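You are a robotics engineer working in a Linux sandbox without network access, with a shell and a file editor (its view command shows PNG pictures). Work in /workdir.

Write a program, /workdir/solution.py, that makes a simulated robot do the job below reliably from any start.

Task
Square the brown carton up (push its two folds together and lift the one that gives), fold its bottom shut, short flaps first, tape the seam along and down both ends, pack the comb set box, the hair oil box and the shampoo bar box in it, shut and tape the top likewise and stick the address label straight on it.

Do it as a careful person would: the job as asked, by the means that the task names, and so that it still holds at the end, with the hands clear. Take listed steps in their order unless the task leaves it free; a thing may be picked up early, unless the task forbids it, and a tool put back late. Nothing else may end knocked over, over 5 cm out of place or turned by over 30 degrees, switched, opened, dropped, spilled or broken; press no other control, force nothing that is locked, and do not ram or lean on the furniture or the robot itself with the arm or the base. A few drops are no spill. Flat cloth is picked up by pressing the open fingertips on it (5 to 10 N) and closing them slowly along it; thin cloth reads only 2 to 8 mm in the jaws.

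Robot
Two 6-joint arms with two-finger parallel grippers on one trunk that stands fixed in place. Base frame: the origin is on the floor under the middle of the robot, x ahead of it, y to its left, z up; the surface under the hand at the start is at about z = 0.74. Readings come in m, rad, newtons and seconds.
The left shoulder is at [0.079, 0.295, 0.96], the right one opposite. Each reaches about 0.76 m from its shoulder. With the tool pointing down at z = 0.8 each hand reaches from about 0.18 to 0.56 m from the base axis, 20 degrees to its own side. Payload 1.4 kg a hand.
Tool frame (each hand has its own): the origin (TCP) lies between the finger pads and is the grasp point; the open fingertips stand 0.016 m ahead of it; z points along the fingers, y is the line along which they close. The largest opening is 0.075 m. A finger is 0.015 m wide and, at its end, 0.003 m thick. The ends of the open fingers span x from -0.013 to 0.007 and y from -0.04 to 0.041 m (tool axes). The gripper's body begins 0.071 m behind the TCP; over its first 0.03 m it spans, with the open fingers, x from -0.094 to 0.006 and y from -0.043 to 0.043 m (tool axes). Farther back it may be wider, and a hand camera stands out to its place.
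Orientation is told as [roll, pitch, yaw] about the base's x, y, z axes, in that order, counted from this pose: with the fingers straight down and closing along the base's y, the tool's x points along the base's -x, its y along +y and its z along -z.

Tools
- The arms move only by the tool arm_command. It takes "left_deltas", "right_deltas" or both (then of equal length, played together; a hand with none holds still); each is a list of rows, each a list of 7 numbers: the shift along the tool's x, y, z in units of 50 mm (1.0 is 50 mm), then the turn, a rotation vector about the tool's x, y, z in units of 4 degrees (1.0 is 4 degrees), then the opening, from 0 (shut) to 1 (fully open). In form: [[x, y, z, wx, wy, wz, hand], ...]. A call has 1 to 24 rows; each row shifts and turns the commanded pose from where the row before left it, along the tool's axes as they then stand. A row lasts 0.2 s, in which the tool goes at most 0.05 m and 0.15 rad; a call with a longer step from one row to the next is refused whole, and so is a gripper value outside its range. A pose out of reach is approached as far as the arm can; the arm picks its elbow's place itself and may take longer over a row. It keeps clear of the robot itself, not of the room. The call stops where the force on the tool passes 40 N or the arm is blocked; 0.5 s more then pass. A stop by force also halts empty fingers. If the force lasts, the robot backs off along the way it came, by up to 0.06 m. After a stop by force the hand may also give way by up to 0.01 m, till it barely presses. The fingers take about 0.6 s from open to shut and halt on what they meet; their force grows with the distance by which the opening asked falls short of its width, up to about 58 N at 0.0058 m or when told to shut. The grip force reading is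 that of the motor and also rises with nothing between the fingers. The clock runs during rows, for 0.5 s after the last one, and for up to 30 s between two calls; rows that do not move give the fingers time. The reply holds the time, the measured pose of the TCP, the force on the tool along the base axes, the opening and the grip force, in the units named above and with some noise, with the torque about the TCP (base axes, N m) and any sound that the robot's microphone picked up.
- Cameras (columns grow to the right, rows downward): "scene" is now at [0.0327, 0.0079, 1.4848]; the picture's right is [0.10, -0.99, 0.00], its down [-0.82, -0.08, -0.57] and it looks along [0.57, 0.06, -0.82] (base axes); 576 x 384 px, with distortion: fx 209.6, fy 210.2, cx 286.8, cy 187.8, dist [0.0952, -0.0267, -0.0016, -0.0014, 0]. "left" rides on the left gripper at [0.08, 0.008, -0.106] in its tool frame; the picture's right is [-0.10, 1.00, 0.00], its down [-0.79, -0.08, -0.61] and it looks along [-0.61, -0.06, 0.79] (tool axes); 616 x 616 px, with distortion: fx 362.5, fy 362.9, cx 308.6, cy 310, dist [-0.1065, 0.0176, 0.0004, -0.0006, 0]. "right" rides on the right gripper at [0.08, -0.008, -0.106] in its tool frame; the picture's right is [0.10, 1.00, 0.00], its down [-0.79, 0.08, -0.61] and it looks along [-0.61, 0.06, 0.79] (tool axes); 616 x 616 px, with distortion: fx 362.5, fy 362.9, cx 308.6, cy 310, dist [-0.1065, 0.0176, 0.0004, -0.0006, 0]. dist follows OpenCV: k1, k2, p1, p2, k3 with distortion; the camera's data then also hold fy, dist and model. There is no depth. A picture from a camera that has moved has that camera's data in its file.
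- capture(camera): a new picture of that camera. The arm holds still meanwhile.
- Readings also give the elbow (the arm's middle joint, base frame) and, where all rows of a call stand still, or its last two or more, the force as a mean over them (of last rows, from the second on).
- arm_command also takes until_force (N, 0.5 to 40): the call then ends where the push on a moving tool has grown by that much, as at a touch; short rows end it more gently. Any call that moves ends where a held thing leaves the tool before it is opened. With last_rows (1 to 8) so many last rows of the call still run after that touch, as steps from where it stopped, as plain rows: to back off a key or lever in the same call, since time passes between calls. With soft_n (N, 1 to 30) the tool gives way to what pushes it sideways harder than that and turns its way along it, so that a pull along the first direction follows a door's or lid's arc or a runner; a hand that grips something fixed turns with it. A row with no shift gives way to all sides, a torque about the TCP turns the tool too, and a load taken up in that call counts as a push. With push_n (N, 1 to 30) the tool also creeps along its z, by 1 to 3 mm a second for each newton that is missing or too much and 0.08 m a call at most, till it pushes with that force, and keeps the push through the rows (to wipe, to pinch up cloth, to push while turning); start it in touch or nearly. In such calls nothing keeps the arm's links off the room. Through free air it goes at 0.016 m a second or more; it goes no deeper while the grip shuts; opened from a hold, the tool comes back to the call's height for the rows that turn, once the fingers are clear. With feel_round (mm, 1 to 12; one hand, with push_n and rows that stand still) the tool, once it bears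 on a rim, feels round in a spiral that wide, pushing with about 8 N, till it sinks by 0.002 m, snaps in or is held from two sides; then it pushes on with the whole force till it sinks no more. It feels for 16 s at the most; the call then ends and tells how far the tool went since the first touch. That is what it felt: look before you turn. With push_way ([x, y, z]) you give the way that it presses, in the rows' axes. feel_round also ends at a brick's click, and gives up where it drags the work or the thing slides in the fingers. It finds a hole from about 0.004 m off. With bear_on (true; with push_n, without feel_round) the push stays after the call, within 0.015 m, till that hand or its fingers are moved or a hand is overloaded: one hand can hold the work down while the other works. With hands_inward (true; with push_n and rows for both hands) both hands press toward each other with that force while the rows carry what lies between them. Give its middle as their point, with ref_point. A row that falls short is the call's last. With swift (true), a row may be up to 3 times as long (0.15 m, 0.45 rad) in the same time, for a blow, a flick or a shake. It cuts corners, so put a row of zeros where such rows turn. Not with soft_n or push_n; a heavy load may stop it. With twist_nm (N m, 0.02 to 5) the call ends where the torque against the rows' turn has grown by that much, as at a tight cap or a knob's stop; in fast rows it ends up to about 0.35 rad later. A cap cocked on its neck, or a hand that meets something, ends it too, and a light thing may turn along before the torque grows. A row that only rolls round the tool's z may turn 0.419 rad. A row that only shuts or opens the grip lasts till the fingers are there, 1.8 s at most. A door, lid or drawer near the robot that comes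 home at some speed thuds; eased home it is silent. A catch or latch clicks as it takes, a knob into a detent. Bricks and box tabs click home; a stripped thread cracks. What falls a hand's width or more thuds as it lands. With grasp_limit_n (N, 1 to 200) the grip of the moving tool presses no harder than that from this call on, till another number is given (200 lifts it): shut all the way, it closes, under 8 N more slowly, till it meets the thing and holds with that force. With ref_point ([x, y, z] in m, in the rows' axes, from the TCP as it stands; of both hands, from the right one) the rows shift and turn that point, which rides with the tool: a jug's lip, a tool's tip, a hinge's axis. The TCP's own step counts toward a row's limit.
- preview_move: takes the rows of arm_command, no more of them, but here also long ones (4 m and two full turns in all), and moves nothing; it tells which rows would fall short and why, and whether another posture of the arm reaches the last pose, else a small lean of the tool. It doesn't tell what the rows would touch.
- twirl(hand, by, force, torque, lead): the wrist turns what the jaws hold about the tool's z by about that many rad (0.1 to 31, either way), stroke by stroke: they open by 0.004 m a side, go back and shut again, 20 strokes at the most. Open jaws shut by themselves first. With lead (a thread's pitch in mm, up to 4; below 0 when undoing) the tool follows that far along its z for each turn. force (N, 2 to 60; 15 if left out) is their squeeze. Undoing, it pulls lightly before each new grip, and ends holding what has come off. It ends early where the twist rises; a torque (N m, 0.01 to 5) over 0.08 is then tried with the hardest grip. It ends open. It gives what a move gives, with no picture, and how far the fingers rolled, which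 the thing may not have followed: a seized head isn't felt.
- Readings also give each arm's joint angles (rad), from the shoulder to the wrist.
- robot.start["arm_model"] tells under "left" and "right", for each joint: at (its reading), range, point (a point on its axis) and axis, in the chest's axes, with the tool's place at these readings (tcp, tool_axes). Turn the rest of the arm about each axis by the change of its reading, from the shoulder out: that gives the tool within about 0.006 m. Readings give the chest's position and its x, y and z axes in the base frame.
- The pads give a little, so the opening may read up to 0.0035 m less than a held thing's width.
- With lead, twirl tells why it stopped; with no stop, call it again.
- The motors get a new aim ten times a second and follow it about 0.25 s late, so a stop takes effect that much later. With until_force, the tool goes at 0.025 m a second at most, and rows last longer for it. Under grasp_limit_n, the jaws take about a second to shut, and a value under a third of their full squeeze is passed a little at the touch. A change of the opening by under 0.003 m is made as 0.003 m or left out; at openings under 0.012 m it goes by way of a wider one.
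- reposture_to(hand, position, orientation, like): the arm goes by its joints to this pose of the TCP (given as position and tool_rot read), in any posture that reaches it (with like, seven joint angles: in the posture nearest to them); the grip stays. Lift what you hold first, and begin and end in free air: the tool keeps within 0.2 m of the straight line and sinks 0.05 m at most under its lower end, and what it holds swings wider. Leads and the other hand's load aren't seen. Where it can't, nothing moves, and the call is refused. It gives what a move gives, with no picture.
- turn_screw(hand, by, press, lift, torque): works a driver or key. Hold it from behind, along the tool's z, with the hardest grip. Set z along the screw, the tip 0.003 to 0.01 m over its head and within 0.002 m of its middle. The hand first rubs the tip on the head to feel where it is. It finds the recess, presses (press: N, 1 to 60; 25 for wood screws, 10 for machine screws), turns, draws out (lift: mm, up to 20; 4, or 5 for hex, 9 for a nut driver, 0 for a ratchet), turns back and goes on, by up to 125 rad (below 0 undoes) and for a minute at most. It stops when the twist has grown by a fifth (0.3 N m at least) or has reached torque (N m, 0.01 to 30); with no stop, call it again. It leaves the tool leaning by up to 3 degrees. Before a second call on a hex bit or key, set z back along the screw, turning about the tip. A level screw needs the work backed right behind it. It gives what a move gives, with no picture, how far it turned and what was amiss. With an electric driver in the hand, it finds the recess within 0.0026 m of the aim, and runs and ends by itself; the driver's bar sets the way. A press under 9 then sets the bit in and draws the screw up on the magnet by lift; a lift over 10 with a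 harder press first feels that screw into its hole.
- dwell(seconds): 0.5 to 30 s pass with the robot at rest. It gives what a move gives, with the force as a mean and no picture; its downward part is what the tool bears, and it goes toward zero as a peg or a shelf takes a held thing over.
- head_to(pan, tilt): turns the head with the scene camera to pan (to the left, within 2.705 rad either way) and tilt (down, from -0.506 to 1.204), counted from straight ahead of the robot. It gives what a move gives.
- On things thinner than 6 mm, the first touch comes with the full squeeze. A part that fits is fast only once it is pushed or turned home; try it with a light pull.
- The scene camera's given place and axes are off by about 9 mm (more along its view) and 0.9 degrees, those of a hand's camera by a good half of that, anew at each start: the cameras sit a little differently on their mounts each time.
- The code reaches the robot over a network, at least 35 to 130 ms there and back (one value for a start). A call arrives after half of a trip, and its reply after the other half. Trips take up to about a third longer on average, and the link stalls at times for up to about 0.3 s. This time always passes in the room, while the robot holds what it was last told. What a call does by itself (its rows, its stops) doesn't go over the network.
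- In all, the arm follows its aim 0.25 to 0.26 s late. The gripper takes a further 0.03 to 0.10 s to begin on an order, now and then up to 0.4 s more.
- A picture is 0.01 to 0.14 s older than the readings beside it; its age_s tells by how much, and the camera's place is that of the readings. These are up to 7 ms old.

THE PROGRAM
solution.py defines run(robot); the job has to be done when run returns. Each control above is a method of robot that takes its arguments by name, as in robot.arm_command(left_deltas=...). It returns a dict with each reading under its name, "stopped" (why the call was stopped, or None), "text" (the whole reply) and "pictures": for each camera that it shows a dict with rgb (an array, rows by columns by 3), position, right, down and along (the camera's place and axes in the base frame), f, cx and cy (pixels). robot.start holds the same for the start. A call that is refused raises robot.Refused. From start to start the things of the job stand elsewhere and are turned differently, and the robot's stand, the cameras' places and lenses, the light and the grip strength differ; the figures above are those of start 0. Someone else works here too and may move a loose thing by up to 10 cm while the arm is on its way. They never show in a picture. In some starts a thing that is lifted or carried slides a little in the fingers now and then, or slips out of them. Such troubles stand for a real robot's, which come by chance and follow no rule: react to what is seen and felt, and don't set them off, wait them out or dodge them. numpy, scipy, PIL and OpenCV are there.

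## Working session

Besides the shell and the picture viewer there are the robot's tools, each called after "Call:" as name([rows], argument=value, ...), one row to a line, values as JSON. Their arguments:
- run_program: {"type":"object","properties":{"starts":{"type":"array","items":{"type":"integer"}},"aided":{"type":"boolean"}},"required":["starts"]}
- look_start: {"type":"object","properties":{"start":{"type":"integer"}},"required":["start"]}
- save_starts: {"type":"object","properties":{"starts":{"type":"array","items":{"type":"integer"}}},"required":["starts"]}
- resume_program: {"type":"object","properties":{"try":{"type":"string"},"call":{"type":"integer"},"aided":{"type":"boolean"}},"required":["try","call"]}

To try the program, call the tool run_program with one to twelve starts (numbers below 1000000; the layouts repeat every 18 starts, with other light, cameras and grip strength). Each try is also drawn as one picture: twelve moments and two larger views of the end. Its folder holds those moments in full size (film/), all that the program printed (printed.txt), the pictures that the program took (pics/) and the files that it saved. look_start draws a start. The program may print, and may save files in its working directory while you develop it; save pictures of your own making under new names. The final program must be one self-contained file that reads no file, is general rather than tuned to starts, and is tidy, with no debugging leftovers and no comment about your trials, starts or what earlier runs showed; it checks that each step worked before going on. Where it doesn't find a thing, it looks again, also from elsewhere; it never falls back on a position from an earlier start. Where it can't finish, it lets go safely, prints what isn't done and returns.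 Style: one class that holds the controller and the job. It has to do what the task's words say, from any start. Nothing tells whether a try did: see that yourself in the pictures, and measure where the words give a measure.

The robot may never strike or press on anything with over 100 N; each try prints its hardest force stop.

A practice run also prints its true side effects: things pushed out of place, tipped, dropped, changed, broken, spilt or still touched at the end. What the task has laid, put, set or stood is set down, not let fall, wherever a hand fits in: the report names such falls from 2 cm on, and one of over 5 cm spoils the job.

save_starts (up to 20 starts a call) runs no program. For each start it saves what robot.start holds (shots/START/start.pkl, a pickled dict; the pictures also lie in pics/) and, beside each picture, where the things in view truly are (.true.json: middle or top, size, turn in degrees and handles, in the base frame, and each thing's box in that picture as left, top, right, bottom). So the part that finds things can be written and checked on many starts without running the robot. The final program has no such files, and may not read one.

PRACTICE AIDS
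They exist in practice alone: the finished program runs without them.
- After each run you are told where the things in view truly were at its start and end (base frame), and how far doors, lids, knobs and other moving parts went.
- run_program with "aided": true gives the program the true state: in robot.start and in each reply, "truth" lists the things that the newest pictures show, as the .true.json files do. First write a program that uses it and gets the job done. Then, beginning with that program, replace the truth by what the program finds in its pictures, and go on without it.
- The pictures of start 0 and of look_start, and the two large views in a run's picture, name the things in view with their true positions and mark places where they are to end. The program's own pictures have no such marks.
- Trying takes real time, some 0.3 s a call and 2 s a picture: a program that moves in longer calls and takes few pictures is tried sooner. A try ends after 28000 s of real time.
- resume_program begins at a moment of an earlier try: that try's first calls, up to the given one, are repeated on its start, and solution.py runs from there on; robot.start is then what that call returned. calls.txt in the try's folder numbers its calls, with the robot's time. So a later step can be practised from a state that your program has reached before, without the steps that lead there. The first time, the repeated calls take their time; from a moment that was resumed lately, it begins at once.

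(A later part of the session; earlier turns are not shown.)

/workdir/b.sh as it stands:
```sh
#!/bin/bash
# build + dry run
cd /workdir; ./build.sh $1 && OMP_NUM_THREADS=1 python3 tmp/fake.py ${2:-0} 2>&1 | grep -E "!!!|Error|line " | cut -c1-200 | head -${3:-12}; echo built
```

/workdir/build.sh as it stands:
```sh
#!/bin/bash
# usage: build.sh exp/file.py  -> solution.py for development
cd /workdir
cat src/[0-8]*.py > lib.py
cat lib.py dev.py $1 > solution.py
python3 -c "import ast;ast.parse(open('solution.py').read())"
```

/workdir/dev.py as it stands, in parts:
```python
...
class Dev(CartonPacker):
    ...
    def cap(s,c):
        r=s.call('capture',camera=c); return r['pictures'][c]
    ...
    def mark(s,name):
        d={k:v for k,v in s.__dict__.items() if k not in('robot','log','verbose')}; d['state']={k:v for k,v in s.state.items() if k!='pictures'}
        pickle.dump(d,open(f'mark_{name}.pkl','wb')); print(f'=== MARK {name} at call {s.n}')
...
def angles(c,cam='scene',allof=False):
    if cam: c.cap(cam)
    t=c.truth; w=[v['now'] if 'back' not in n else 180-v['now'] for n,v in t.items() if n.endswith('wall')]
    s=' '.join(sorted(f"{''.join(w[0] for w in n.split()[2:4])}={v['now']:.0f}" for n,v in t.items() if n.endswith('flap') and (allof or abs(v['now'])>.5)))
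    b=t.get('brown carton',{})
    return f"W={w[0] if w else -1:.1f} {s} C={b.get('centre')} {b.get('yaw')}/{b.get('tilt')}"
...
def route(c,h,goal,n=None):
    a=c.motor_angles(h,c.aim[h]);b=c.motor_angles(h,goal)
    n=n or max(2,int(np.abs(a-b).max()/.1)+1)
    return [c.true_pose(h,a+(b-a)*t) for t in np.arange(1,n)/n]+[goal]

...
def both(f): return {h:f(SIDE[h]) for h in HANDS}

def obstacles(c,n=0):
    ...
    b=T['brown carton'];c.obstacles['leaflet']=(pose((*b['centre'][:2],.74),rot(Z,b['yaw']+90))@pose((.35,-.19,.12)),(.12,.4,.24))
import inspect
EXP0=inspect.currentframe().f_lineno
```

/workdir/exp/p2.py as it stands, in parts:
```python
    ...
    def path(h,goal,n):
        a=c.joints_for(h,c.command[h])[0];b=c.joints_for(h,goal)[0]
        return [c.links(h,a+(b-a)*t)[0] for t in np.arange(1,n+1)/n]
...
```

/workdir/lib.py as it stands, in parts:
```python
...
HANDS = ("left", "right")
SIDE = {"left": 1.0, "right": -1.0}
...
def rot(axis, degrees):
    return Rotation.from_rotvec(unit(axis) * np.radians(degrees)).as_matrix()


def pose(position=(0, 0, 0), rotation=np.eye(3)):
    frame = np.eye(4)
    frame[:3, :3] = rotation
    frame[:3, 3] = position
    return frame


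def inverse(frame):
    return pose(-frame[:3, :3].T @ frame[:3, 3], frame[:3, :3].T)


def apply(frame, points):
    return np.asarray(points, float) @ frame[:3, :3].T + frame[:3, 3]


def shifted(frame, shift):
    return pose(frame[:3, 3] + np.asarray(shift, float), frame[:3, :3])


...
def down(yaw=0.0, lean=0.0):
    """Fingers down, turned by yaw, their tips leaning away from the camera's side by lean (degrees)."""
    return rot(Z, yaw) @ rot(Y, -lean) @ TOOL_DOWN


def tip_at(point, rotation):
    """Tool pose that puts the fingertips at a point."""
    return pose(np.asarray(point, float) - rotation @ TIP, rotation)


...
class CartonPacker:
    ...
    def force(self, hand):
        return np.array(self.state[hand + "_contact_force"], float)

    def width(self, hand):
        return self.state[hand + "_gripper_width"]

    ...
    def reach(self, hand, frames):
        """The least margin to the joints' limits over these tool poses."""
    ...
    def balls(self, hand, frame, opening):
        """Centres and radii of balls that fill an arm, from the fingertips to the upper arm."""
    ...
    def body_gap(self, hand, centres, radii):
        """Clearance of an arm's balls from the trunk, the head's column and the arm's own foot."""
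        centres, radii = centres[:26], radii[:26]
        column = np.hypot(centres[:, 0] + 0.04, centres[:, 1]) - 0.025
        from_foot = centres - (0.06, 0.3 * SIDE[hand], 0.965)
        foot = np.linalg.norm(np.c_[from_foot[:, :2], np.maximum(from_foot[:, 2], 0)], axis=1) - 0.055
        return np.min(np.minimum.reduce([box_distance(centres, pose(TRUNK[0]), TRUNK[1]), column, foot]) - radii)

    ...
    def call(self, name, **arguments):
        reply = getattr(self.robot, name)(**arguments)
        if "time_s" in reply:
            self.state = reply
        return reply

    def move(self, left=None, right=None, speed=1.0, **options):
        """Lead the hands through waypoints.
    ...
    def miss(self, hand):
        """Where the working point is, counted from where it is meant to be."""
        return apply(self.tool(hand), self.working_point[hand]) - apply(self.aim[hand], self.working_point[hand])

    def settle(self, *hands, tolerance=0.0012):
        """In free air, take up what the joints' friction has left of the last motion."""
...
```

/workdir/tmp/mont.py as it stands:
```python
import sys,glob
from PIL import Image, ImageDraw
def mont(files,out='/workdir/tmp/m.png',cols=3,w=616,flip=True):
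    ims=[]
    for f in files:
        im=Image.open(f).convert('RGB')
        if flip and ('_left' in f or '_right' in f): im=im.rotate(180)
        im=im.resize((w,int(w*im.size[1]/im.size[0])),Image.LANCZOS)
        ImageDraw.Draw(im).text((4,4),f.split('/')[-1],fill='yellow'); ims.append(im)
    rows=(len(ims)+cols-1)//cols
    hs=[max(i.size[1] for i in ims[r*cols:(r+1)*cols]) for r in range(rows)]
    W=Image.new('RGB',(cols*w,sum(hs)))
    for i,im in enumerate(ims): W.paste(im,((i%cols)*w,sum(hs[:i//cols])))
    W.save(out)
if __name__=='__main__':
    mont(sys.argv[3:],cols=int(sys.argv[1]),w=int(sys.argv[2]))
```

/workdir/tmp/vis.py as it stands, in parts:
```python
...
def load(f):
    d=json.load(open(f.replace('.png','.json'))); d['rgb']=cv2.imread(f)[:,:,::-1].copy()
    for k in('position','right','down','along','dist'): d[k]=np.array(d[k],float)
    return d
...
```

View /workdir/start0/pics/000_scene.png

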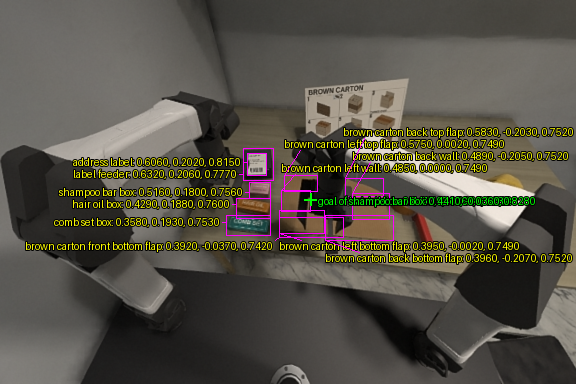

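View /workdir/runs/036_start0/film.png

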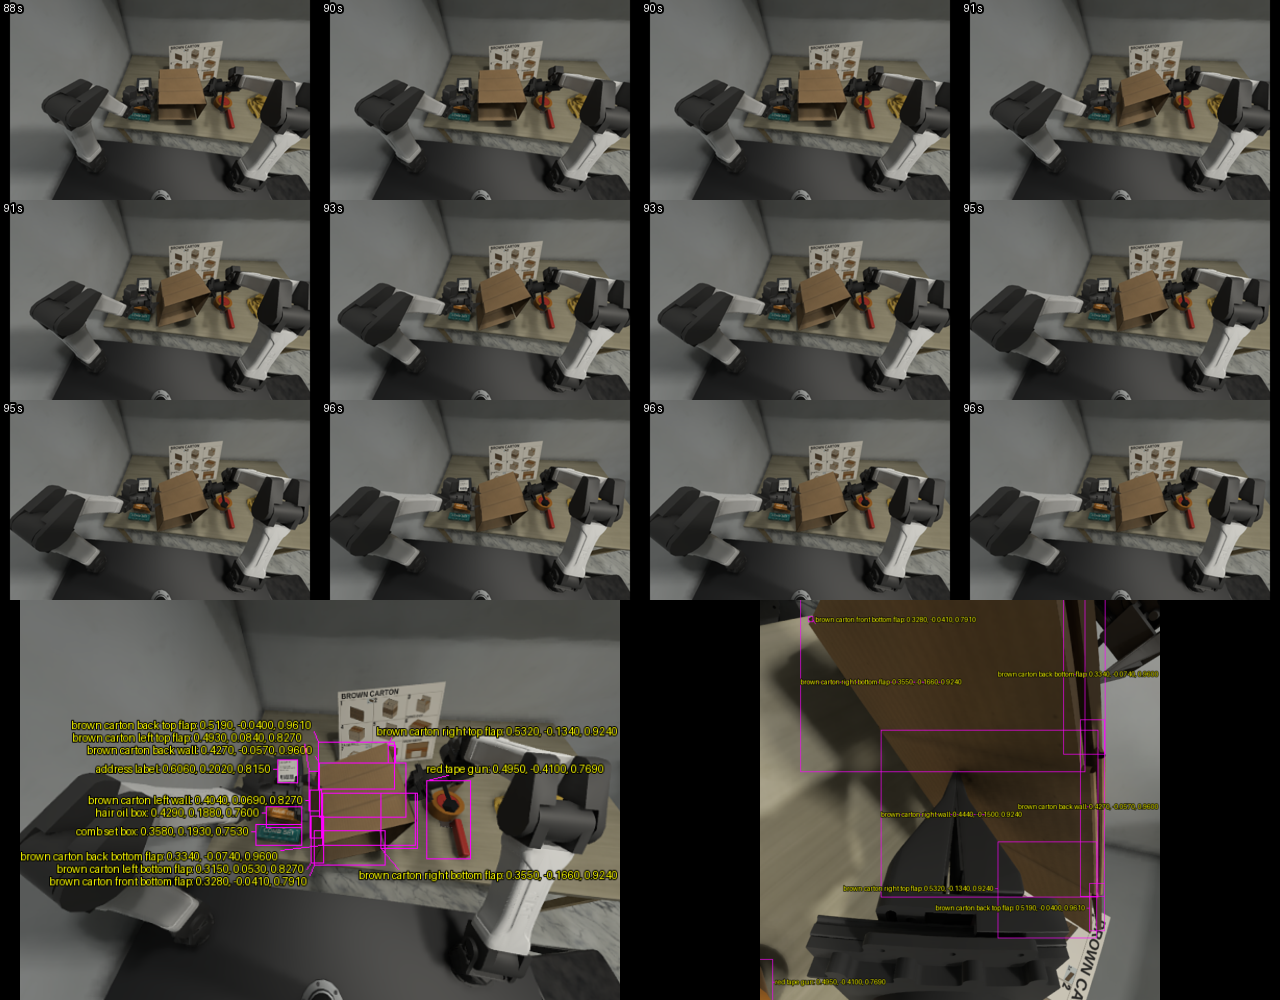

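```bash
cd /workdir; python3 - <<'E'
import json,glob
T={}
for f in glob.glob('shots/0/pics/*.true.json'):
    for t in json.load(open(f))['things']: T[t['name']]=t
for k,v in T.items(): print({a:b for a,b in v.items() if a not in('box','in_picture')})
E
cat tmp/fake.py tmp/n.py tmp/z.py v.sh
```

```text
{'name': 'brown carton', 'centre': [0.486, -0.035, 0.742], 'size': [0.24, 0.101, 0.004], 'yaw': -89.0, 'tilt': 0, 'foot_top_z': [0.74, 0.743]}
{'name': 'comb set box', 'centre': [0.358, 0.193, 0.753], 'size': [0.15, 0.048, 0.026], 'yaw': -91.0, 'tilt': 0, 'foot_top_z': [0.74, 0.766]}
{'name': 'brown carton inside', 'top': [0.441, -0.036, 0.828], 'size': [0.228, 0.158], 'yaw': -89.0}
{'name': 'hair oil box', 'centre': [0.429, 0.188, 0.76], 'size': [0.125, 0.042, 0.04], 'yaw': -95.0, 'tilt': 0, 'foot_top_z': [0.74, 0.78]}
{'name': 'shampoo bar box', 'centre': [0.516, 0.18, 0.756], 'size': [0.078, 0.054, 0.032], 'yaw': -90.0, 'tilt': 0, 'foot_top_z': [0.74, 0.772]}
{'name': 'address label', 'centre': [0.606, 0.202, 0.815], 'size': [0.076, 0.114, 0.0], 'yaw': -81.0, 'tilt': 0, 'foot_top_z': [0.814, 0.816]}
{'name': 'brown carton left bottom flap', 'centre': [0.395, -0.002, 0.749], 'handles': [[0.361, -0.03, 0.75]], 'moves': 'turns', 'axis': [0.02, -1.0, 0.03], 'pivot': [0.438, -0.001, 0.749], 'now': 0.0, 'shut_open': [90.0, 0.0]}
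{'name': 'brown carton front bottom flap', 'centre': [0.392, -0.037, 0.742], 'handles': [[0.356, 0.001, 0.742]], 'moves': 'turns', 'axis': [-0.02, 1.0, 0.0], 'pivot': [0.435, -0.036, 0.742], 'now': 0.0, 'shut_open': [90.0, 0.0]}
{'name': 'brown carton back bottom flap', 'centre': [0.396, -0.207, 0.752], 'handles': [[0.362, -0.247, 0.752]], 'moves': 'turns', 'axis': [0.02, -1.0, 0.0], 'pivot': [0.439, -0.206, 0.752], 'now': 0.0, 'shut_open': [90.0, 0.0]}
{'name': 'brown carton left wall', 'centre': [0.485, 0.0, 0.749], 'moves': 'turns', 'axis': [-1.0, -0.02, 0.0], 'pivot': [0.487, -0.085, 0.75], 'now': 2.0, 'shut_open': [90.0, 0.0]}
{'name': 'brown carton back wall', 'centre': [0.489, -0.205, 0.752], 'moves': 'turns', 'axis': [-1.0, -0.02, 0.0], 'pivot': [0.492, -0.325, 0.75], 'now': 178.0, 'shut_open': [90.0, 0.0]}
{'name': 'label feeder', 'centre': [0.632, 0.206, 0.777], 'size': [0.12, 0.118, 0.075], 'yaw': -81.0, 'tilt': 0, 'foot_top_z': [0.74, 0.815]}
{'name': 'brown carton left top flap', 'centre': [0.575, 0.002, 0.749], 'handles': [[0.61, 0.003, 0.749]], 'moves': 'turns', 'axis': [-0.02, 1.0, -0.03], 'pivot': [0.532, 0.001, 0.749], 'now': 0.0, 'shut_open': [90.0, 0.0]}
{'name': 'brown carton front top flap', 'centre': [0.58, -0.033, 0.742], 'handles': [[0.614, -0.032, 0.742]], 'moves': 'turns', 'axis': [0.02, -1.0, 0.0], 'pivot': [0.536, -0.034, 0.742], 'now': 0.0, 'shut_open': [90.0, 0.0]}
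{'name': 'brown carton back top flap', 'centre': [0.583, -0.203, 0.752], 'handles': [[0.618, -0.202, 0.752]], 'moves': 'turns', 'axis': [-0.02, 1.0, 0.0], 'pivot': [0.54, -0.204, 0.752], 'now': 0.0, 'shut_open': [90.0, 0.0]}
# dry run of solution.py against a kinematic dummy, to catch unreachable poses and typos
import sys,pickle,runpy,numpy as np,os
from scipy.spatial.transform import Rotation as Ro
os.makedirs('/tmp/fake',exist_ok=True); os.chdir('/tmp/fake')
class Fake:
    Refused=Exception
    def __init__(s,n):
        s.start=pickle.load(open(f'/workdir/shots/{n}/start.pkl','rb')); import glob,json; s.start['truth']=[t for f in glob.glob(f'/workdir/shots/{n}/pics/*.true.json') for t in json.load(open(f))['things']]; s.st=dict(s.start); s.st['text']='time_s'
    def arm_command(s,**k):
        s.st=dict(s.st)
        for h in('left','right'):
            R0=np.diag([-1.,1,-1]);p=np.array(s.st[h+'_position']);R=Ro.from_euler('xyz',s.st[h+'_tool_rot']).as_matrix()@R0
            for r in k.get(h+'_deltas',[]):
                p=p+R@np.array(r[:3])*.05; R=R@Ro.from_rotvec(np.radians(np.array(r[3:6])*4)).as_matrix(); s.st[h+'_gripper_width']=r[6]*.075
            s.st[h+'_position']=list(p); s.st[h+'_tool_rot']=list(Ro.from_matrix(R@R0).as_euler('xyz'))
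        return s.st
    def capture(s,camera): return dict(stopped=None,text='',pictures={camera:s.start['pictures'][camera]})
    def __getattr__(s,n): return lambda **k:s.st
g=runpy.run_path('/workdir/solution.py'); g['Dev'].verbose=False; g['Dev'].strict=False
g['run'](Fake(int(sys.argv[1]) if len(sys.argv)>1 else 0))
# montage of the pictures that the last (resumed) run took itself: n.py cols width first_call [skip...]
import sys,glob,os,pickle
from PIL import Image,ImageDraw
d=os.environ.get('RUN') or sorted(glob.glob('/workdir/runs/*'))[-1]
L=pickle.load(open(d+'/log.pkl','rb'));n=sum(l[1]=='capture' for l in L)
fs=sorted(glob.glob(d+'/pics/*.png'))[-n:]
cols,w=int(sys.argv[1]),int(sys.argv[2])
if len(sys.argv)>3: fs=[fs[int(i)] for i in sys.argv[3:]]
W=Image.new('RGB',(w*cols,w*((len(fs)+cols-1)//cols)))
for i,f in enumerate(fs):
    im=Image.open(f).convert('RGB');im=im.crop((170,60,430,320)) if 'scene' in f else im.rotate(180)
    im=im.resize((w,w),Image.LANCZOS).point(lambda v:min(255,int(v*1.3)));ImageDraw.Draw(im).text((2,2),f.split('/')[-1],fill='yellow');W.paste(im,(i%cols*w,i//cols*w))
W.save('/workdir/tmp/m.png')
import sys,glob,os
from PIL import Image,ImageDraw
# z.py cols x0 y0 x1 y1 scale gain pics...  (coordinates in the rotated picture)
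d=os.environ.get('RUN') or sorted(glob.glob('/workdir/runs/*'))[-1]
cols,x0,y0,x1,y1=map(int,sys.argv[1:6]);k=float(sys.argv[6]);g=float(sys.argv[7]);ims=[]
for i in sys.argv[8:]:
    fs=sorted(glob.glob(d+'/pics/*_'+i+'.png'))[1:] if not i.isdigit() else glob.glob(d+f'/pics/{int(i):03d}_*.png')
    for f in fs:
        im=Image.open(f).convert('RGB')
        if 'scene' not in f: im=im.rotate(180)
        im=im.crop((x0,y0,x1,y1)).resize((int((x1-x0)*k),int((y1-y0)*k)),Image.LANCZOS).point(lambda v:min(255,int(v*g)));ImageDraw.Draw(im).text((2,2),f.split('/')[-1],fill='yellow');ims.append(im)
w,h=ims[0].size;W=Image.new('RGB',(w*cols,h*((len(ims)+cols-1)//cols)))
for i,im in enumerate(ims):W.paste(im,(i%cols*w,i//cols*h))
W.save('/workdir/tmp/m.png')
#!/bin/bash
# v.sh cols width items...  ; item = pic number (14), fN = film moment, 'hands' = all hand pics, 'scenes'; RUN=dir to choose the run
d=${RUN:-$(ls -d /workdir/runs/* | tail -1)}; c=$1; w=$2; shift 2; rm -f /workdir/tmp/m.png; fs=()
for i in "$@"; do
 case $i in
  f*) fs+=($d/film/$(printf %02d ${i#f})_*.png);;
  hands) fs+=($(ls $d/pics/*_left.png $d/pics/*_right.png 2>/dev/null| grep -v /000_));;
  scenes) fs+=($(ls $d/pics/*_scene.png | grep -v /000_));;
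  *) fs+=($(ls $d/pics/$(printf %03d $i)_*.png));;
 esac
done
python3 /workdir/tmp/mont.py $c $w "${fs[@]}"
```

```bash
cd /workdir; cat tmp/vis.py | head -60; cat > tmp/r1.py <<'E'
import sys,pickle; sys.path.insert(0,'/workdir')
from lib import *
class R: start=pickle.load(open('/workdir/shots/0/start.pkl','rb'))
c=CartonPacker(R)
def ok(h,F,w=.03):
    return c.reach(h,[F])>.08 and c.body_gap(h,*c.balls(h,F,w))>.015
for cy in(-.06,0):
  for cx in(.42,.45,.48):
    for z in(.05,.085):
        L=[l for l in range(-40,100,5) if all(ok(h,pose((cx-.113,cy+.12*SIDE[h],.74+z),down(0,l))) for h in HANDS)]
        print('lying',cx,cy,z,L[:1],L[-1:])
  for cx in(.36,.39,.42,.45):
    for z in(.05,.085):
        L=[l for l in range(-40,100,5) if all(ok(h,pose((cx+z-.085,cy+.12*SIDE[h],.74+.255),down(0,l))) for h in HANDS)]
        print('standing',cx,cy,z,L[:1],L[-1:])
E
python3 tmp/r1.py
```

```text
import sys,json,pickle,numpy as np,cv2
sys.path.insert(0,'/workdir')
from lib import *
from scipy.optimize import least_squares
np.set_printoptions(precision=4, suppress=True, linewidth=200)
def load(f):
    d=json.load(open(f.replace('.png','.json'))); d['rgb']=cv2.imread(f)[:,:,::-1].copy()
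    for k in('position','right','down','along','dist'): d[k]=np.array(d[k],float)
    return d
def camT(d):
    R=np.column_stack([d['right'],d['down'],d['along']]); u,_,v=np.linalg.svd(R); return pose(d['position'],u@v)
def Kof(d): return np.array([[d['f'],0,d['cx']],[0,d['fy'],d['cy']],[0,0,1.]])
def proj(d,P,T=None):
    Q=apply(inverse(camT(d) if T is None else T),np.atleast_2d(P))
    uv=cv2.projectPoints(Q,np.zeros(3),np.zeros(3),Kof(d),d['dist'])[0][:,0]
    uv[(Q[:,2]<.01)|(np.hypot(Q[:,0],Q[:,1])>1.9*Q[:,2])]=np.nan
    return uv
def boxedges(T,s):
    s=np.array(s)/2; E=[]
    for ax in range(3):
        for a in(-1,1):
            for b in(-1,1):
                p=np.zeros(3);p[(ax+1)%3]=a;p[(ax+2)%3]=b;q=p.copy();p[ax]=-1;q[ax]=1
                E.append(apply(T,[p*s,q*s]))
    return E
def draw(im,d,E,col=(0,255,0),T=None,k=1):
    for a,b in E:
        uv=(proj(d,np.linspace(a,b,12),T)+.5)*k-.5
        for p,q in zip(uv[:-1],uv[1:]):
            if np.isfinite(p).all() and np.isfinite(q).all(): cv2.line(im,tuple((p*16).astype(int)),tuple((q*16).astype(int)),col,1,cv2.LINE_AA,4)
def truth0(n):
    import glob;T={}
    for f in glob.glob(f'/workdir/shots/{n}/pics/*.true.json'):
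        for t in json.load(open(f))['things']: T[t['name']]=t
    return T
def save(ims,cols=3,out='/workdir/tmp/m.png'):
    h=max(i.shape[0] for i in ims);w=max(i.shape[1] for i in ims)
    W=np.zeros((h*((len(ims)+cols-1)//cols),w*cols,3),np.uint8)
    for i,im in enumerate(ims): W[i//cols*h:i//cols*h+im.shape[0],i%cols*w:i%cols*w+im.shape[1]]=im
    cv2.imwrite(out,W[:,:,::-1])
def cp(n=0):
    class R_: start=pickle.load(open(f'/workdir/shots/{n}/start.pkl','rb'))
    c=CartonPacker(R_)
    try: c.errors=pickle.load(open(f'/workdir/tmp/err_{n}.pkl','rb'))
    except Exception: pass
    return c
def getview(c,run,i):
    import glob
    f=glob.glob(f'/workdir/runs/{run}/pics/{i:03d}_*.png')[0]
    return c.as_view(f.split('_')[-1][:-4],load(f))
def ortho(v,F,xr,yr,res=.0004,grid=.01,gain=1.6):
    xs=np.arange(xr[1],xr[0],-res);ys=np.arange(yr[1],yr[0],-res)
    P=apply(F,np.stack(np.broadcast_arrays(xs[:,None],ys[None],0*xs[:,None]),-1))
    uv=np.nan_to_num(CartonPacker.project(v,P),nan=-9).astype(np.float32)
    im=np.clip(cv2.remap(v['rgb'],uv[...,0],uv[...,1],cv2.INTER_CUBIC)*gain,0,255).astype(np.uint8)
    for x in np.arange(np.ceil(xr[0]/grid),xr[1]/grid)*grid:
        for y in np.arange(np.ceil(yr[0]/grid),yr[1]/grid)*grid:
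            i,j=int(round((xr[1]-x)/res)),int(round((yr[1]-y)/res)); big=abs(x/.05-round(x/.05))<1e-3 and abs(y/.05-round(y/.05))<1e-3
            cv2.circle(im,(j,i),2 if big else 0,(0,255,255),-1)
            if big: cv2.putText(im,f'{x*100:.0f},{y*100:.0f}',(j+3,i-3),0,.4,(0,255,255))
lying 0.42 -0.06 0.05 [-35] [15]
lying 0.42 -0.06 0.085 [-30] [25]
lying 0.45 -0.06 0.05 [-30] [40]
lying 0.45 -0.06 0.085 [-25] [40]
lying 0.48 -0.06 0.05 [-25] [65]
lying 0.48 -0.06 0.085 [-20] [70]
standing 0.36 -0.06 0.05 [5] [85]
standing 0.36 -0.06 0.085 [10] [90]
standing 0.39 -0.06 0.05 [5] [90]
standing 0.39 -0.06 0.085 [10] [95]
standing 0.42 -0.06 0.05 [10] [95]
standing 0.42 -0.06 0.085 [15] [95]
standing 0.45 -0.06 0.05 [15] [95]
standing 0.45 -0.06 0.085 [20] [95]
lying 0.42 0 0.05 [-40] [15]
lying 0.42 0 0.085 [-35] [25]
lying 0.45 0 0.05 [-35] [40]
lying 0.45 0 0.085 [-30] [75]
lying 0.48 0 0.05 [-25] [70]
lying 0.48 0 0.085 [-25] [75]
standing 0.36 0 0.05 [0] [95]
standing 0.36 0 0.085 [5] [95]
standing 0.39 0 0.05 [5] [95]
standing 0.39 0 0.085 [5] [95]
standing 0.42 0 0.05 [5] [95]
standing 0.42 0 0.085 [10] [95]
standing 0.45 0 0.05 [10] [95]
standing 0.45 0 0.085 [15] [95]
```

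```bash
cd /workdir
cat > tmp/r2.py <<'E'
import sys,pickle; sys.path.insert(0,'/workdir')
from lib import *
class R: start=pickle.load(open('/workdir/shots/0/start.pkl','rb'))
c=CartonPacker(R)
def sc(h,F,w=.0): return min(c.reach(h,[F]),5*(c.body_gap(h,*c.balls(h,F,w))-.01))
def hand(P,t,e,cam,ob,y=0):
    H=P@pose((0,0,0),rot(Y,t))@pose((-.185,0,.1715))
    F=P@pose(apply(inverse(P),H[:3,3]),rot(Y,e))
    return F@pose((-.062,y,0),rot(Y,-90)@down(90*cam,0)@rot(Y,ob))
for h in HANDS:
  for cam in(1,-1):
    for ob in(-40,-20,0,20,40):
        o=[]
        for cx in(.42,.45,.48):
            P=pose((cx+.135,-.05,.74)); o.append(next((e for e in range(0,80,5) if sc(h,hand(P,0,e,cam,ob),.04)>.05),None))
        o2=[]
        for px in(.33,.36,.40):
            P=pose((px,-.05,.74)); o2.append([[e for e in range(0,120,5) if sc(h,hand(P,t,e,cam,ob))>.05][::1] for t in(30,90)])
        print(h,cam,ob,o,[[(x[0],x[-1]) if x else None for x in y] for y in o2])
E
python3 tmp/r2.py
```

```text
left 1 -40 [None, None, None] [[None, None], [None, None], [None, None]]
left 1 -20 [None, None, None] [[None, (0, 5)], [None, (0, 5)], [None, (0, 10)]]
left 1 0 [5, 5, 5] [[None, (0, 20)], [None, (0, 20)], [(0, 0), (0, 25)]]
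left 1 20 [10, 10, 5] [[(0, 5), (0, 35)], [(0, 10), (0, 40)], [(0, 15), (0, 50)]]
left 1 40 [10, 10, 10] [[(5, 20), (0, 50)], [(5, 20), (0, 55)], [(0, 25), (0, 60)]]
left -1 -40 [10, 5, 5] [[(0, 115), (0, 80)], [(0, 115), (0, 75)], [(0, 110), (0, 70)]]
left -1 -20 [5, 5, 5] [[(30, 95), (0, 70)], [(0, 90), (0, 65)], [(0, 85), (0, 60)]]
left -1 0 [5, 5, 5] [[(10, 60), (0, 55)], [(5, 60), (0, 50)], [(0, 60), (0, 45)]]
left -1 20 [20, 10, 10] [[None, (0, 30)], [None, (0, 30)], [None, (0, 25)]]
left -1 40 [None, None, None] [[None, None], [None, None], [None, None]]
right 1 -40 [15, 15, 10] [[(10, 115), (5, 90)], [(10, 115), (5, 85)], [(5, 110), (0, 75)]]
right 1 -20 [10, 10, 10] [[(0, 100), (5, 80)], [(0, 95), (5, 75)], [(0, 90), (0, 70)]]
right 1 0 [5, 5, 5] [[(25, 75), (0, 70)], [(5, 75), (0, 65)], [(0, 75), (0, 60)]]
right 1 20 [10, 5, 5] [[None, (0, 60)], [None, (0, 55)], [(20, 45), (0, 50)]]
right 1 40 [None, None, None] [[None, None], [None, (10, 20)], [None, (10, 15)]]
right -1 -40 [None, None, None] [[None, None], [None, None], [None, None]]
right -1 -20 [None, None, None] [[None, (5, 10)], [None, (0, 10)], [None, (0, 15)]]
right -1 0 [10, 10, 10] [[None, (5, 35)], [None, (5, 40)], [None, (0, 70)]]
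right -1 20 [15, 15, 10] [[None, (5, 90)], [None, (5, 85)], [(15, 20), (0, 75)]]
right -1 40 [20, 15, 15] [[(25, 25), (5, 100)], [(25, 30), (5, 95)], [(20, 115), (0, 85)]]
```

```bash
cd /workdir; cat > exp/f1.py <<'E'
RESUME='031_start0 square'
def experiment(c):
    c.verbose=False;obstacles(c)
    h='right'
    def hand(P,t,e,back=0.):
        H=apply(pose((0,0,0),rot(Y,t)),(-.185,0,.1715))
        return P@pose(H,rot(Y,e))@pose((-.062-back,0,0),rot(Y,-90)@down(90,0)@rot(Y,-25))
    def rep(tag): print(tag,angles(c),(c.miss(h)*1e3).round(0),c.force(h),c.width(h))
    P=pose((.474,-.056,.74),rot(Z,4))@pose((.135,0,0))
    c.move(right=[shifted(c.aim[h],(0,-.06,.06))])
    c.move(right=[(f,.075) for f in route(c,h,shifted(hand(P,0,18,.06),(0,-.0,.06)))])
    c.move(right=hand(P,0,18,.05));c.settle(h);c.cap(h)
    c.move(right=hand(P,0,18),speed=.5);c.settle(h);rep('in')
    c.move(right=0.,grasp_limit_n=30);rep('shut');c.cap(h)
    c.mark('pinch')
    c.move(right=[hand(P,10,25),hand(P,20,32),hand(P,30,40)],speed=.5);rep('30')
    Q=pose((.35,-.05,.74))
    c.move(right=[shifted(hand(P,35,45),(0,0,.02)),shifted(hand(Q,35,50),(0,0,.02))],speed=.5);rep('carried')
    c.move(right=(hand(Q,35,50),-2*Z),speed=.4);rep('35')
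    for t,e in((47,58),(60,65),(75,72),(90,80)):
        c.move(right=hand(Q,t,e),speed=.4);rep(t)
    c.move(right=0*Z);c.move(right=.04);c.move(right=hand(Q,90,80,.06));rep('free')
    c.move(right=shifted(c.aim[h],(-.05,-.15,.0)));c.cap('right');print(angles(c,allof=True))
    c.mark('up')
E
./b.sh exp/f1.py
```

```text
!!! UNREACHABLE right row 1 of 2 -0.442 [ 0.5003 -0.05    1.0451] [ 0.49  0.92  0.24  1.62  1.27 -1.06]
built
```

```bash
cd /workdir; sed -i 's/c.move(right=hand(Q,90,80,.06));rep/c.move(right=hand(Q,90,65,.05));rep/; s/Q=pose((.35,-.05,.74))/Q=pose((.33,-.06,.74))/' exp/f1.py; ./b.sh exp/f1.py
```

```text
built
```

Call:
resume_program(try="031_start0", call=61, aided=true)

```text
start 0: the program ran to its end; ended at 114 s after 35 calls; force stops 0; side effects: none; picture: runs/037_start0/film.png
truly, at the start (base frame, m): brown carton middle [0.486, -0.035, 0.742], turned -89.0 degrees; comb set box middle [0.358, 0.193, 0.753], turned -91.0 degrees; brown carton inside top [0.441, -0.036, 0.828], turned -89.0 degrees; hair oil box middle [0.429, 0.188, 0.76], turned -95.0 degrees; shampoo bar box middle [0.516, 0.18, 0.756], turned -90.0 degrees; address label middle [0.606, 0.202, 0.815], turned -81.0 degrees; brown carton left bottom flap middle [0.395, -0.002, 0.749], turned to 0.0 degrees (shut 90.0, open 0.0); brown carton front bottom flap middle [0.392, -0.037, 0.742], turned to 0.0 degrees (shut 90.0, open 0.0); brown carton back bottom flap middle [0.396, -0.207, 0.752], turned to 0.0 degrees (shut 90.0, open 0.0); brown carton left wall middle [0.485, 0.0, 0.749], turned to 2.0 degrees (shut 90.0, open 0.0); brown carton back wall middle [0.489, -0.205, 0.752], turned to 178.0 degrees (shut 90.0, open 0.0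); label feeder middle [0.632, 0.206, 0.777], turned -81.0 degrees; brown carton left top flap middle [0.575, 0.002, 0.749], turned to 0.0 degrees (shut 90.0, open 0.0); brown carton front top flap middle [0.58, -0.033, 0.742], turned to 0.0 degrees (shut 90.0, open 0.0); brown carton back top flap middle [0.583, -0.203, 0.752], turned to 0.0 degrees (shut 90.0, open 0.0)
truly, at the end (base frame, m): brown carton middle [0.295, -0.089, 0.876], turned -97.0 degrees; comb set box middle [0.358, 0.193, 0.753], turned -91.0 degrees; brown carton inside top [0.381, -0.099, 0.921], turned -97.0 degrees; hair oil box middle [0.429, 0.188, 0.76], turned -95.0 degrees; shampoo bar box middle [0.516, 0.18, 0.756], turned -90.0 degrees; address label middle [0.606, 0.202, 0.815], turned -81.0 degrees; brown carton back bottom flap middle [0.445, -0.173, 0.97], turned to 1.3 degrees (shut 90.0, open 0.0); brown carton right bottom flap middle [0.355, -0.252, 0.966], turned to -0.1 degrees (shut 90.0, open 0.0); brown carton back wall middle [0.446, -0.173, 0.876], turned to 112.8 degrees (shut 90.0, open 0.0); brown carton right wall middle [0.355, -0.252, 0.876], turned to 67.2 degrees (shut 90.0, open 0.0); brown carton front bottom flap middle [0.295, -0.089, 0.97], turned to 0.1 degrees (shut 90.0, open 0.0); brown carton left bottom flap middle [0.386, -0.01, 0.966], turned to -0.1 degrees (shut 90.0, open 0.0); brown carton left wall middle [0.386, -0.01, 0.876], turned to 67.2 degrees (shut 90.0, open 0.0); brown carton left top flap middle [0.386, -0.011, 0.787], turned to 0.9 degrees (shut 90.0, open 0.0); brown carton right top flap middle [0.355, -0.252, 0.787], turned to 0.0 degrees (shut 90.0, open 0.0); brown carton back top flap middle [0.446, -0.173, 0.783], turned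 to -0.2 degrees (shut 90.0, open 0.0)
truly, parts that move: brown carton left bottom flap turns from 90 (shut) to 0 (open) degrees: 0 at the start, -0.3 to 1.4 on the way, -0.1 at the end; brown carton front bottom flap turns from 90 (shut) to 0 (open) degrees: 0 at the start, 0 to 0.1 on the way, 0.1 at the end; brown carton back bottom flap turns from 90 (shut) to 0 (open) degrees: 0 at the start, -10.1 to 10.2 on the way, 1.3 at the end; brown carton left wall turns from 90 (shut) to 0 (open) degrees: 2 at the start, 2 to 103.2 on the way, 67.2 at the end; brown carton back wall turns from 90 (shut) to 0 (open) degrees: 178 at the start, 76.8 to 178 on the way, 112.8 at the end; brown carton left top flap turns from 90 (shut) to 0 (open) degrees: 0 at the start, 0 to 1.3 on the way, 0.9 at the end; brown carton front top flap turns from 90 (shut) to 0 (open) degrees: 0 at the start, 0 to 6 on the way, 6 at the end; brown carton back top flap turns from 90 (shut) to 0 (open) degrees: 0 at the start, -1.2 to 0 on the way, -0.2 at the end
in W=93.6 bt=-1 lt=1 C=[0.463, -0.051, 0.742] -91.0/0 [ 0.  1. -0.] [-3.2 -2.8  2.1] 0.0747
shut W=92.4 bb=-10 bt=-1 ft=3 lt=1 C=[0.458, -0.047, 0.747] -92.0/4 [4. 4. 8.] [ 0.4 -1.  -1.9] 0.003
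=== MARK pinch at call 75
30 W=90.4 bb=-5 bt=-1 lt=1 C=[0.475, -0.045, 0.817] -91.0/33 [2. 0. 1.] [-3.6 -2.1 -2.4] 0.003
carried W=74.0 bb=-2 bt=-1 ft=3 lt=1 C=[0.224, -0.047, 0.85] -111.0/42 [ 13. -17.   3.] [ 4.2 -3.9 -3.4] 0.0032
35 W=81.3 bb=-2 bt=-1 ft=6 lb=1 lt=1 C=[0.219, -0.052, 0.841] -111.0/41 [ 14. -11.  13.] [ 2.4 -0.7  2.8] 0.0032
47 W=91.1 bb=-6 bt=-1 lb=1 lt=1 C=[0.238, -0.067, 0.855] -103.0/47 [9. 6. 9.] [-1.4 -2.5 -0.3] 0.0032
60 W=95.0 bb=-2 bt=-1 lb=1 lt=1 C=[0.264, -0.071, 0.875] -100.0/59 [9. 9. 9.] [-1.1 -0.5  0.8] 0.003
75 W=99.0 bb=4 bt=-1 lb=1 lt=1 C=[0.298, -0.074, 0.891] -97.0/73 [ 9. 10. 11.] [-3.3 -0.9 -0.3] 0.003
90 W=103.1 bb=10 lt=1 C=[0.336, -0.08, 0.898] -95.0/87 [ 9.  9. 14.] [-7.6 -2.5 -0.6] 0.003
free W=94.7 bb=1 lt=1 C=[0.312, -0.081, 0.876] -86.0/86 [ 1. -0.  1.] [4.6 1.3 1.8] 0.04
W=67.2 bb=1 bt=-0 fb=0 lb=-0 lt=1 rb=-0 rt=0 C=[0.295, -0.089, 0.876] -97.0/90
=== MARK up at call 96
```

View /workdir/runs/037_start0/film.png

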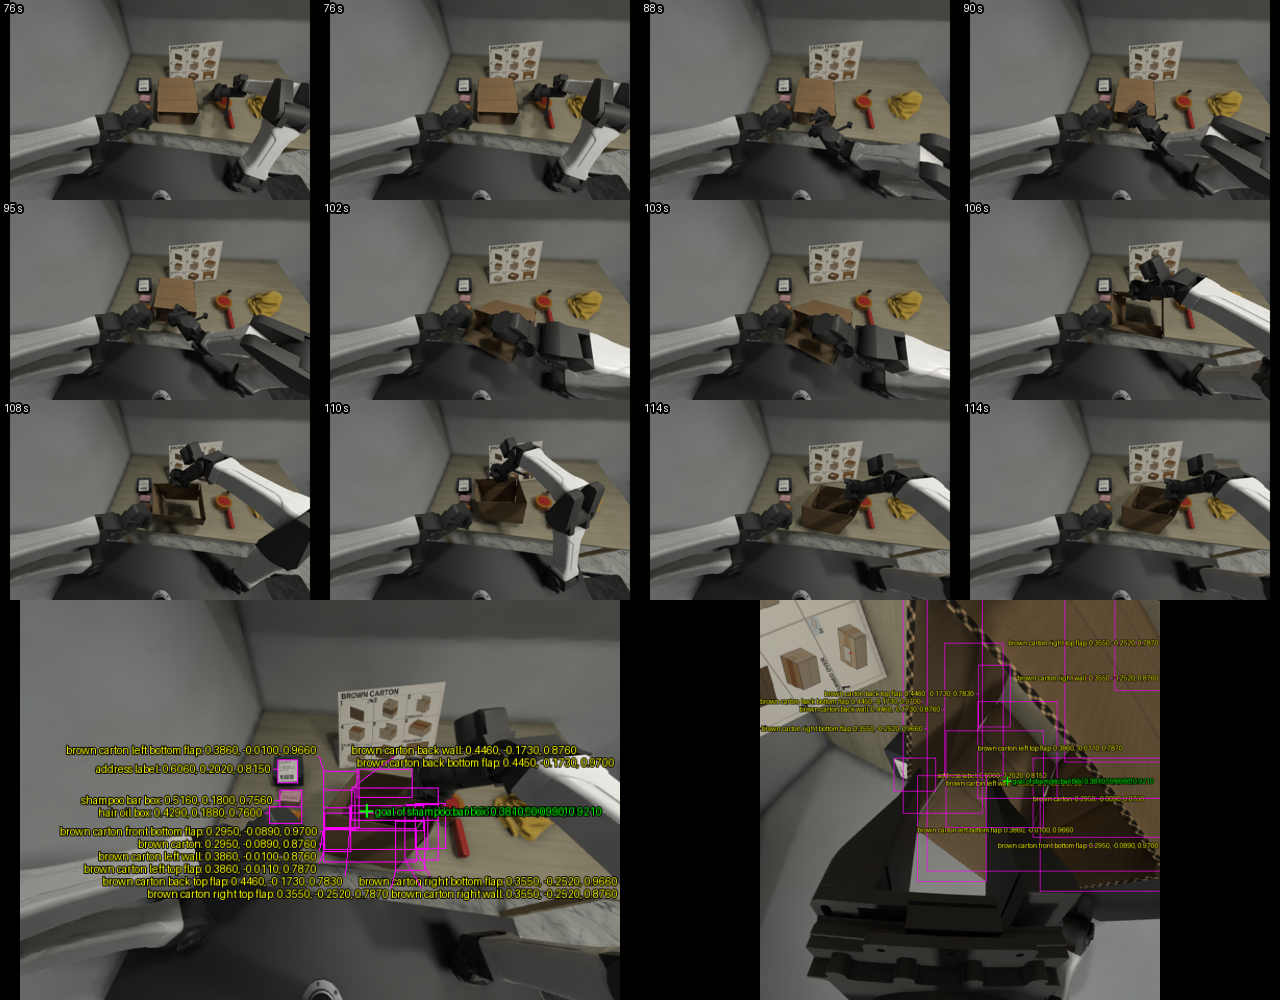

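```bash
cd /workdir
cat >> dev.py <<'E'
def stand(c,cam='scene'):
    """centre frame (on the table, y along the seam) of the standing carton, from the truth"""
    c.cap(cam);t=c.truth;b=t['brown carton'];W=[v['now'] if 'back' not in n else 180-v['now'] for n,v in t.items() if n.endswith('wall')][0]
    yaw=(b['yaw']+180)%180-90
    F=pose((*b['centre'][:2],.74),rot(Z,yaw));m=t['brown carton inside']['top']
    s=np.sign(apply(inverse(F),m)[0])
    return F@pose((s*.085,0,0))
def park(c,*hands):
    c.move(**{h:route(c,h,pose((.27,.33*SIDE[h],1.03),down(0,15))) for h in hands})
E
python3 - <<'E'
s=open('/workdir/dev.py').read()
s=s.replace("import inspect\nEXP0=inspect.currentframe().f_lineno\n","")+"import inspect\nEXP0=inspect.currentframe().f_lineno\n"
open('/workdir/dev.py','w').write(s)
s=open('/workdir/exp/f1.py').read()
s=s.replace("    c.move(right=[shifted(c.aim[h],(0,-.06,.06))])\n","    park(c,'left');c.move(right=[shifted(c.aim[h],(0,-.06,.06))])\n")
s=s.replace("c.move(right=hand(Q,90,65,.05));rep('free')","c.move(right=[hand(Q,90,72,.02),shifted(hand(Q,90,60,.02),(0,0,.05)),shifted(hand(Q,90,55,.02),(0,0,.08))]);rep('free')")
s=s.replace("c.move(right=shifted(c.aim[h],(-.05,-.15,.0)));","park(c,h);")
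open('/workdir/exp/f1.py','w').write(s)
E
./b.sh exp/f1.py
```

```text
built
```

Call:
resume_program(try="031_start0", call=61, aided=true)

```text
start 0: the program ran to its end; ended at 119 s after 34 calls; force stops 0; side effects: none; picture: runs/038_start0/film.png
truly, at the start (base frame, m): brown carton middle [0.486, -0.035, 0.742], turned -89.0 degrees; comb set box middle [0.358, 0.193, 0.753], turned -91.0 degrees; brown carton inside top [0.441, -0.036, 0.828], turned -89.0 degrees; hair oil box middle [0.429, 0.188, 0.76], turned -95.0 degrees; shampoo bar box middle [0.516, 0.18, 0.756], turned -90.0 degrees; address label middle [0.606, 0.202, 0.815], turned -81.0 degrees; brown carton left bottom flap middle [0.395, -0.002, 0.749], turned to 0.0 degrees (shut 90.0, open 0.0); brown carton front bottom flap middle [0.392, -0.037, 0.742], turned to 0.0 degrees (shut 90.0, open 0.0); brown carton back bottom flap middle [0.396, -0.207, 0.752], turned to 0.0 degrees (shut 90.0, open 0.0); brown carton left wall middle [0.485, 0.0, 0.749], turned to 2.0 degrees (shut 90.0, open 0.0); brown carton back wall middle [0.489, -0.205, 0.752], turned to 178.0 degrees (shut 90.0, open 0.0); label feeder middle [0.632, 0.206, 0.777], turned -81.0 degrees; brown carton left top flap middle [0.575, 0.002, 0.749], turned to 0.0 degrees (shut 90.0, open 0.0); brown carton front top flap middle [0.58, -0.033, 0.742], turned to 0.0 degrees (shut 90.0, open 0.0); brown carton back top flap middle [0.583, -0.203, 0.752], turned to 0.0 degrees (shut 90.0, open 0.0)
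truly, at the end (base frame, m): brown carton middle [0.305, -0.05, 0.876], turned -88.0 degrees; comb set box middle [0.358, 0.193, 0.753], turned -91.0 degrees; brown carton inside top [0.392, -0.048, 0.921], turned -88.0 degrees; hair oil box middle [0.429, 0.188, 0.76], turned -95.0 degrees; shampoo bar box middle [0.516, 0.18, 0.756], turned -90.0 degrees; address label middle [0.606, 0.202, 0.815], turned -81.0 degrees; brown carton right bottom flap middle [0.396, -0.168, 0.966], turned to -0.1 degrees (shut 90.0, open 0.0); brown carton right wall middle [0.396, -0.168, 0.876], turned to 91.1 degrees (shut 90.0, open 0.0); brown carton front bottom flap middle [0.305, -0.05, 0.97], turned to 0.1 degrees (shut 90.0, open 0.0); brown carton left bottom flap middle [0.388, 0.076, 0.966], turned to 0.1 degrees (shut 90.0, open 0.0); brown carton right top flap middle [0.396, -0.168, 0.787], turned to 0.0 degrees (shut 90.0, open 0.0); brown carton left wall middle [0.388, 0.076, 0.876], turned to 91.1 degrees (shut 90.0, open 0.0); brown carton back bottom flap middle [0.478, -0.041, 0.97], turned to 0.8 degrees (shut 90.0, open 0.0); brown carton left top flap middle [0.388, 0.075, 0.787], turned to 1.2 degrees (shut 90.0, open 0.0); brown carton front top flap middle [0.305, -0.05, 0.783], turned to -0.2 degrees (shut 90.0, open 0.0); red tape gun middle [0.495, -0.41, 0.769], turned -3.0 degrees
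truly, parts that move: brown carton left bottom flap turns from 90 (shut) to 0 (open) degrees: 0 at the start, 0 to 0.1 on the way, 0.1 at the end; brown carton front bottom flap turns from 90 (shut) to 0 (open) degrees: 0 at the start, 0 to 0.1 on the way, 0.1 at the end; brown carton back bottom flap turns from 90 (shut) to 0 (open) degrees: 0 at the start, -4.4 to 7.8 on the way, 0.8 at the end; brown carton left wall turns from 90 (shut) to 0 (open) degrees: 2 at the start, 2 to 94.8 on the way, 91.1 at the end; brown carton back wall turns from 90 (shut) to 0 (open) degrees: 178 at the start, 85.2 to 178 on the way, 88.9 at the end; brown carton left top flap turns from 90 (shut) to 0 (open) degrees: 0 at the start, 0 to 1.3 on the way, 1.2 at the end; brown carton front top flap turns from 90 (shut) to 0 (open) degrees: 0 at the start, -0.2 to 5 on the way, -0.2 at the end; brown carton back top flap turns from 90 (shut) to 0 (open) degrees: 0 at the start, -1.2 to 2.8 on the way, 1.4 at the end
in W=93.6 bt=-1 lt=1 C=[0.462, -0.051, 0.742] -92.0/0 [0. 0. 0.] [ 0.8  2.1 -1.3] 0.0747
shut W=92.7 bb=-1 bt=-1 lt=1 C=[0.461, -0.05, 0.744] -92.0/1 [-1. -1. -3.] [0.  1.7 1.8] 0.0302
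=== MARK pinch at call 74
30 W=90.3 bb=-4 bt=-1 lt=1 C=[0.475, -0.044, 0.818] -92.0/33 [2. 1. 2.] [-4.8 -2.1 -2.7] 0.003
carried W=88.1 bb=-2 bt=-1 ft=1 lt=1 C=[0.176, -0.051, 0.85] -95.0/47 [-1. -3. -3.] [ 1.7  1.5 -1.7] 0.0029
35 W=93.3 bb=1 bt=-1 ft=4 lt=1 C=[0.175, -0.054, 0.847] -95.0/49 [3. 2. 7.] [0.2 0.9 4.3] 0.003
47 W=94.1 bb=1 bt=-1 lt=1 C=[0.195, -0.054, 0.863] -94.0/59 [-1.  3. -2.] [-1.5 -1.7 -2.5] 0.003
60 W=92.6 bb=4 bt=-1 lt=1 C=[0.224, -0.053, 0.879] -93.0/70 [-5.  2. -6.] [-5.1 -3.  -4. ] 0.003
75 W=92.1 bb=8 bt=-1 lt=1 C=[0.259, -0.053, 0.888] -91.0/83 [-11.   1. -10.] [-5.9 -2.9 -4.1] 0.003
90 W=91.6 bb=8 bt=3 lt=1 C=[0.308, -0.048, 0.887] -89.0/90 [-10.   5.   5.] [-7.  -2.6  0.3] 0.003
free W=91.1 bb=1 bt=1 lt=1 C=[0.305, -0.05, 0.876] -88.0/90 [ 1.  2. -1.] [3.6 3.1 3.7] 0.04
W=91.1 bb=1 fb=0 ft=-0 lb=0 lt=1 rb=-0 rt=0 C=[0.305, -0.05, 0.876] -88.0/90
=== MARK up at call 95
```

```bash
cd /workdir; cat > exp/f2.py <<'E'
RESUME='038_start0 up'
def experiment(c):
    c.verbose=False;obstacles(c)
    S=pose((.391,-.046,.74),rot(Z,2))
    def rep(tag): print(tag,angles(c),*[f"{h[0]} {(c.miss(h)*1e3).round(0)} {c.force(h)}" for h in HANDS])
    def short(s,a,r=.06,off=.005):
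        return S@tip_at(np.array([0,s*.12,.183])+rot(X,s*a)@(0,s*off,r),rot(Y,-12)@down(-90*s,35))
    c.move(**{h:[(f,0.) for f in route(c,h,shifted(short(SIDE[h],0,.12,.05),(0,0,0)))] for h in HANDS})
    c.move(**both(lambda s:short(s,0,.06,.02)));c.settle(*HANDS)
    for A in((0,15,30),(45,60),(75,90),(105,120)):
        c.move(**both(lambda s:[short(s,a) for a in A]),speed=.5);rep(A[-1])
    c.call('dwell',seconds=10);rep('held')
    c.move(**both(lambda s:[short(s,a) for a in(105,90,70,50)]),speed=.7);rep('back')
    c.move(**both(lambda s:short(s,0,.11,.03)));rep('free');c.cap('left')
    c.mark('short')
E
./b.sh exp/f2.py
```

```text
built
```

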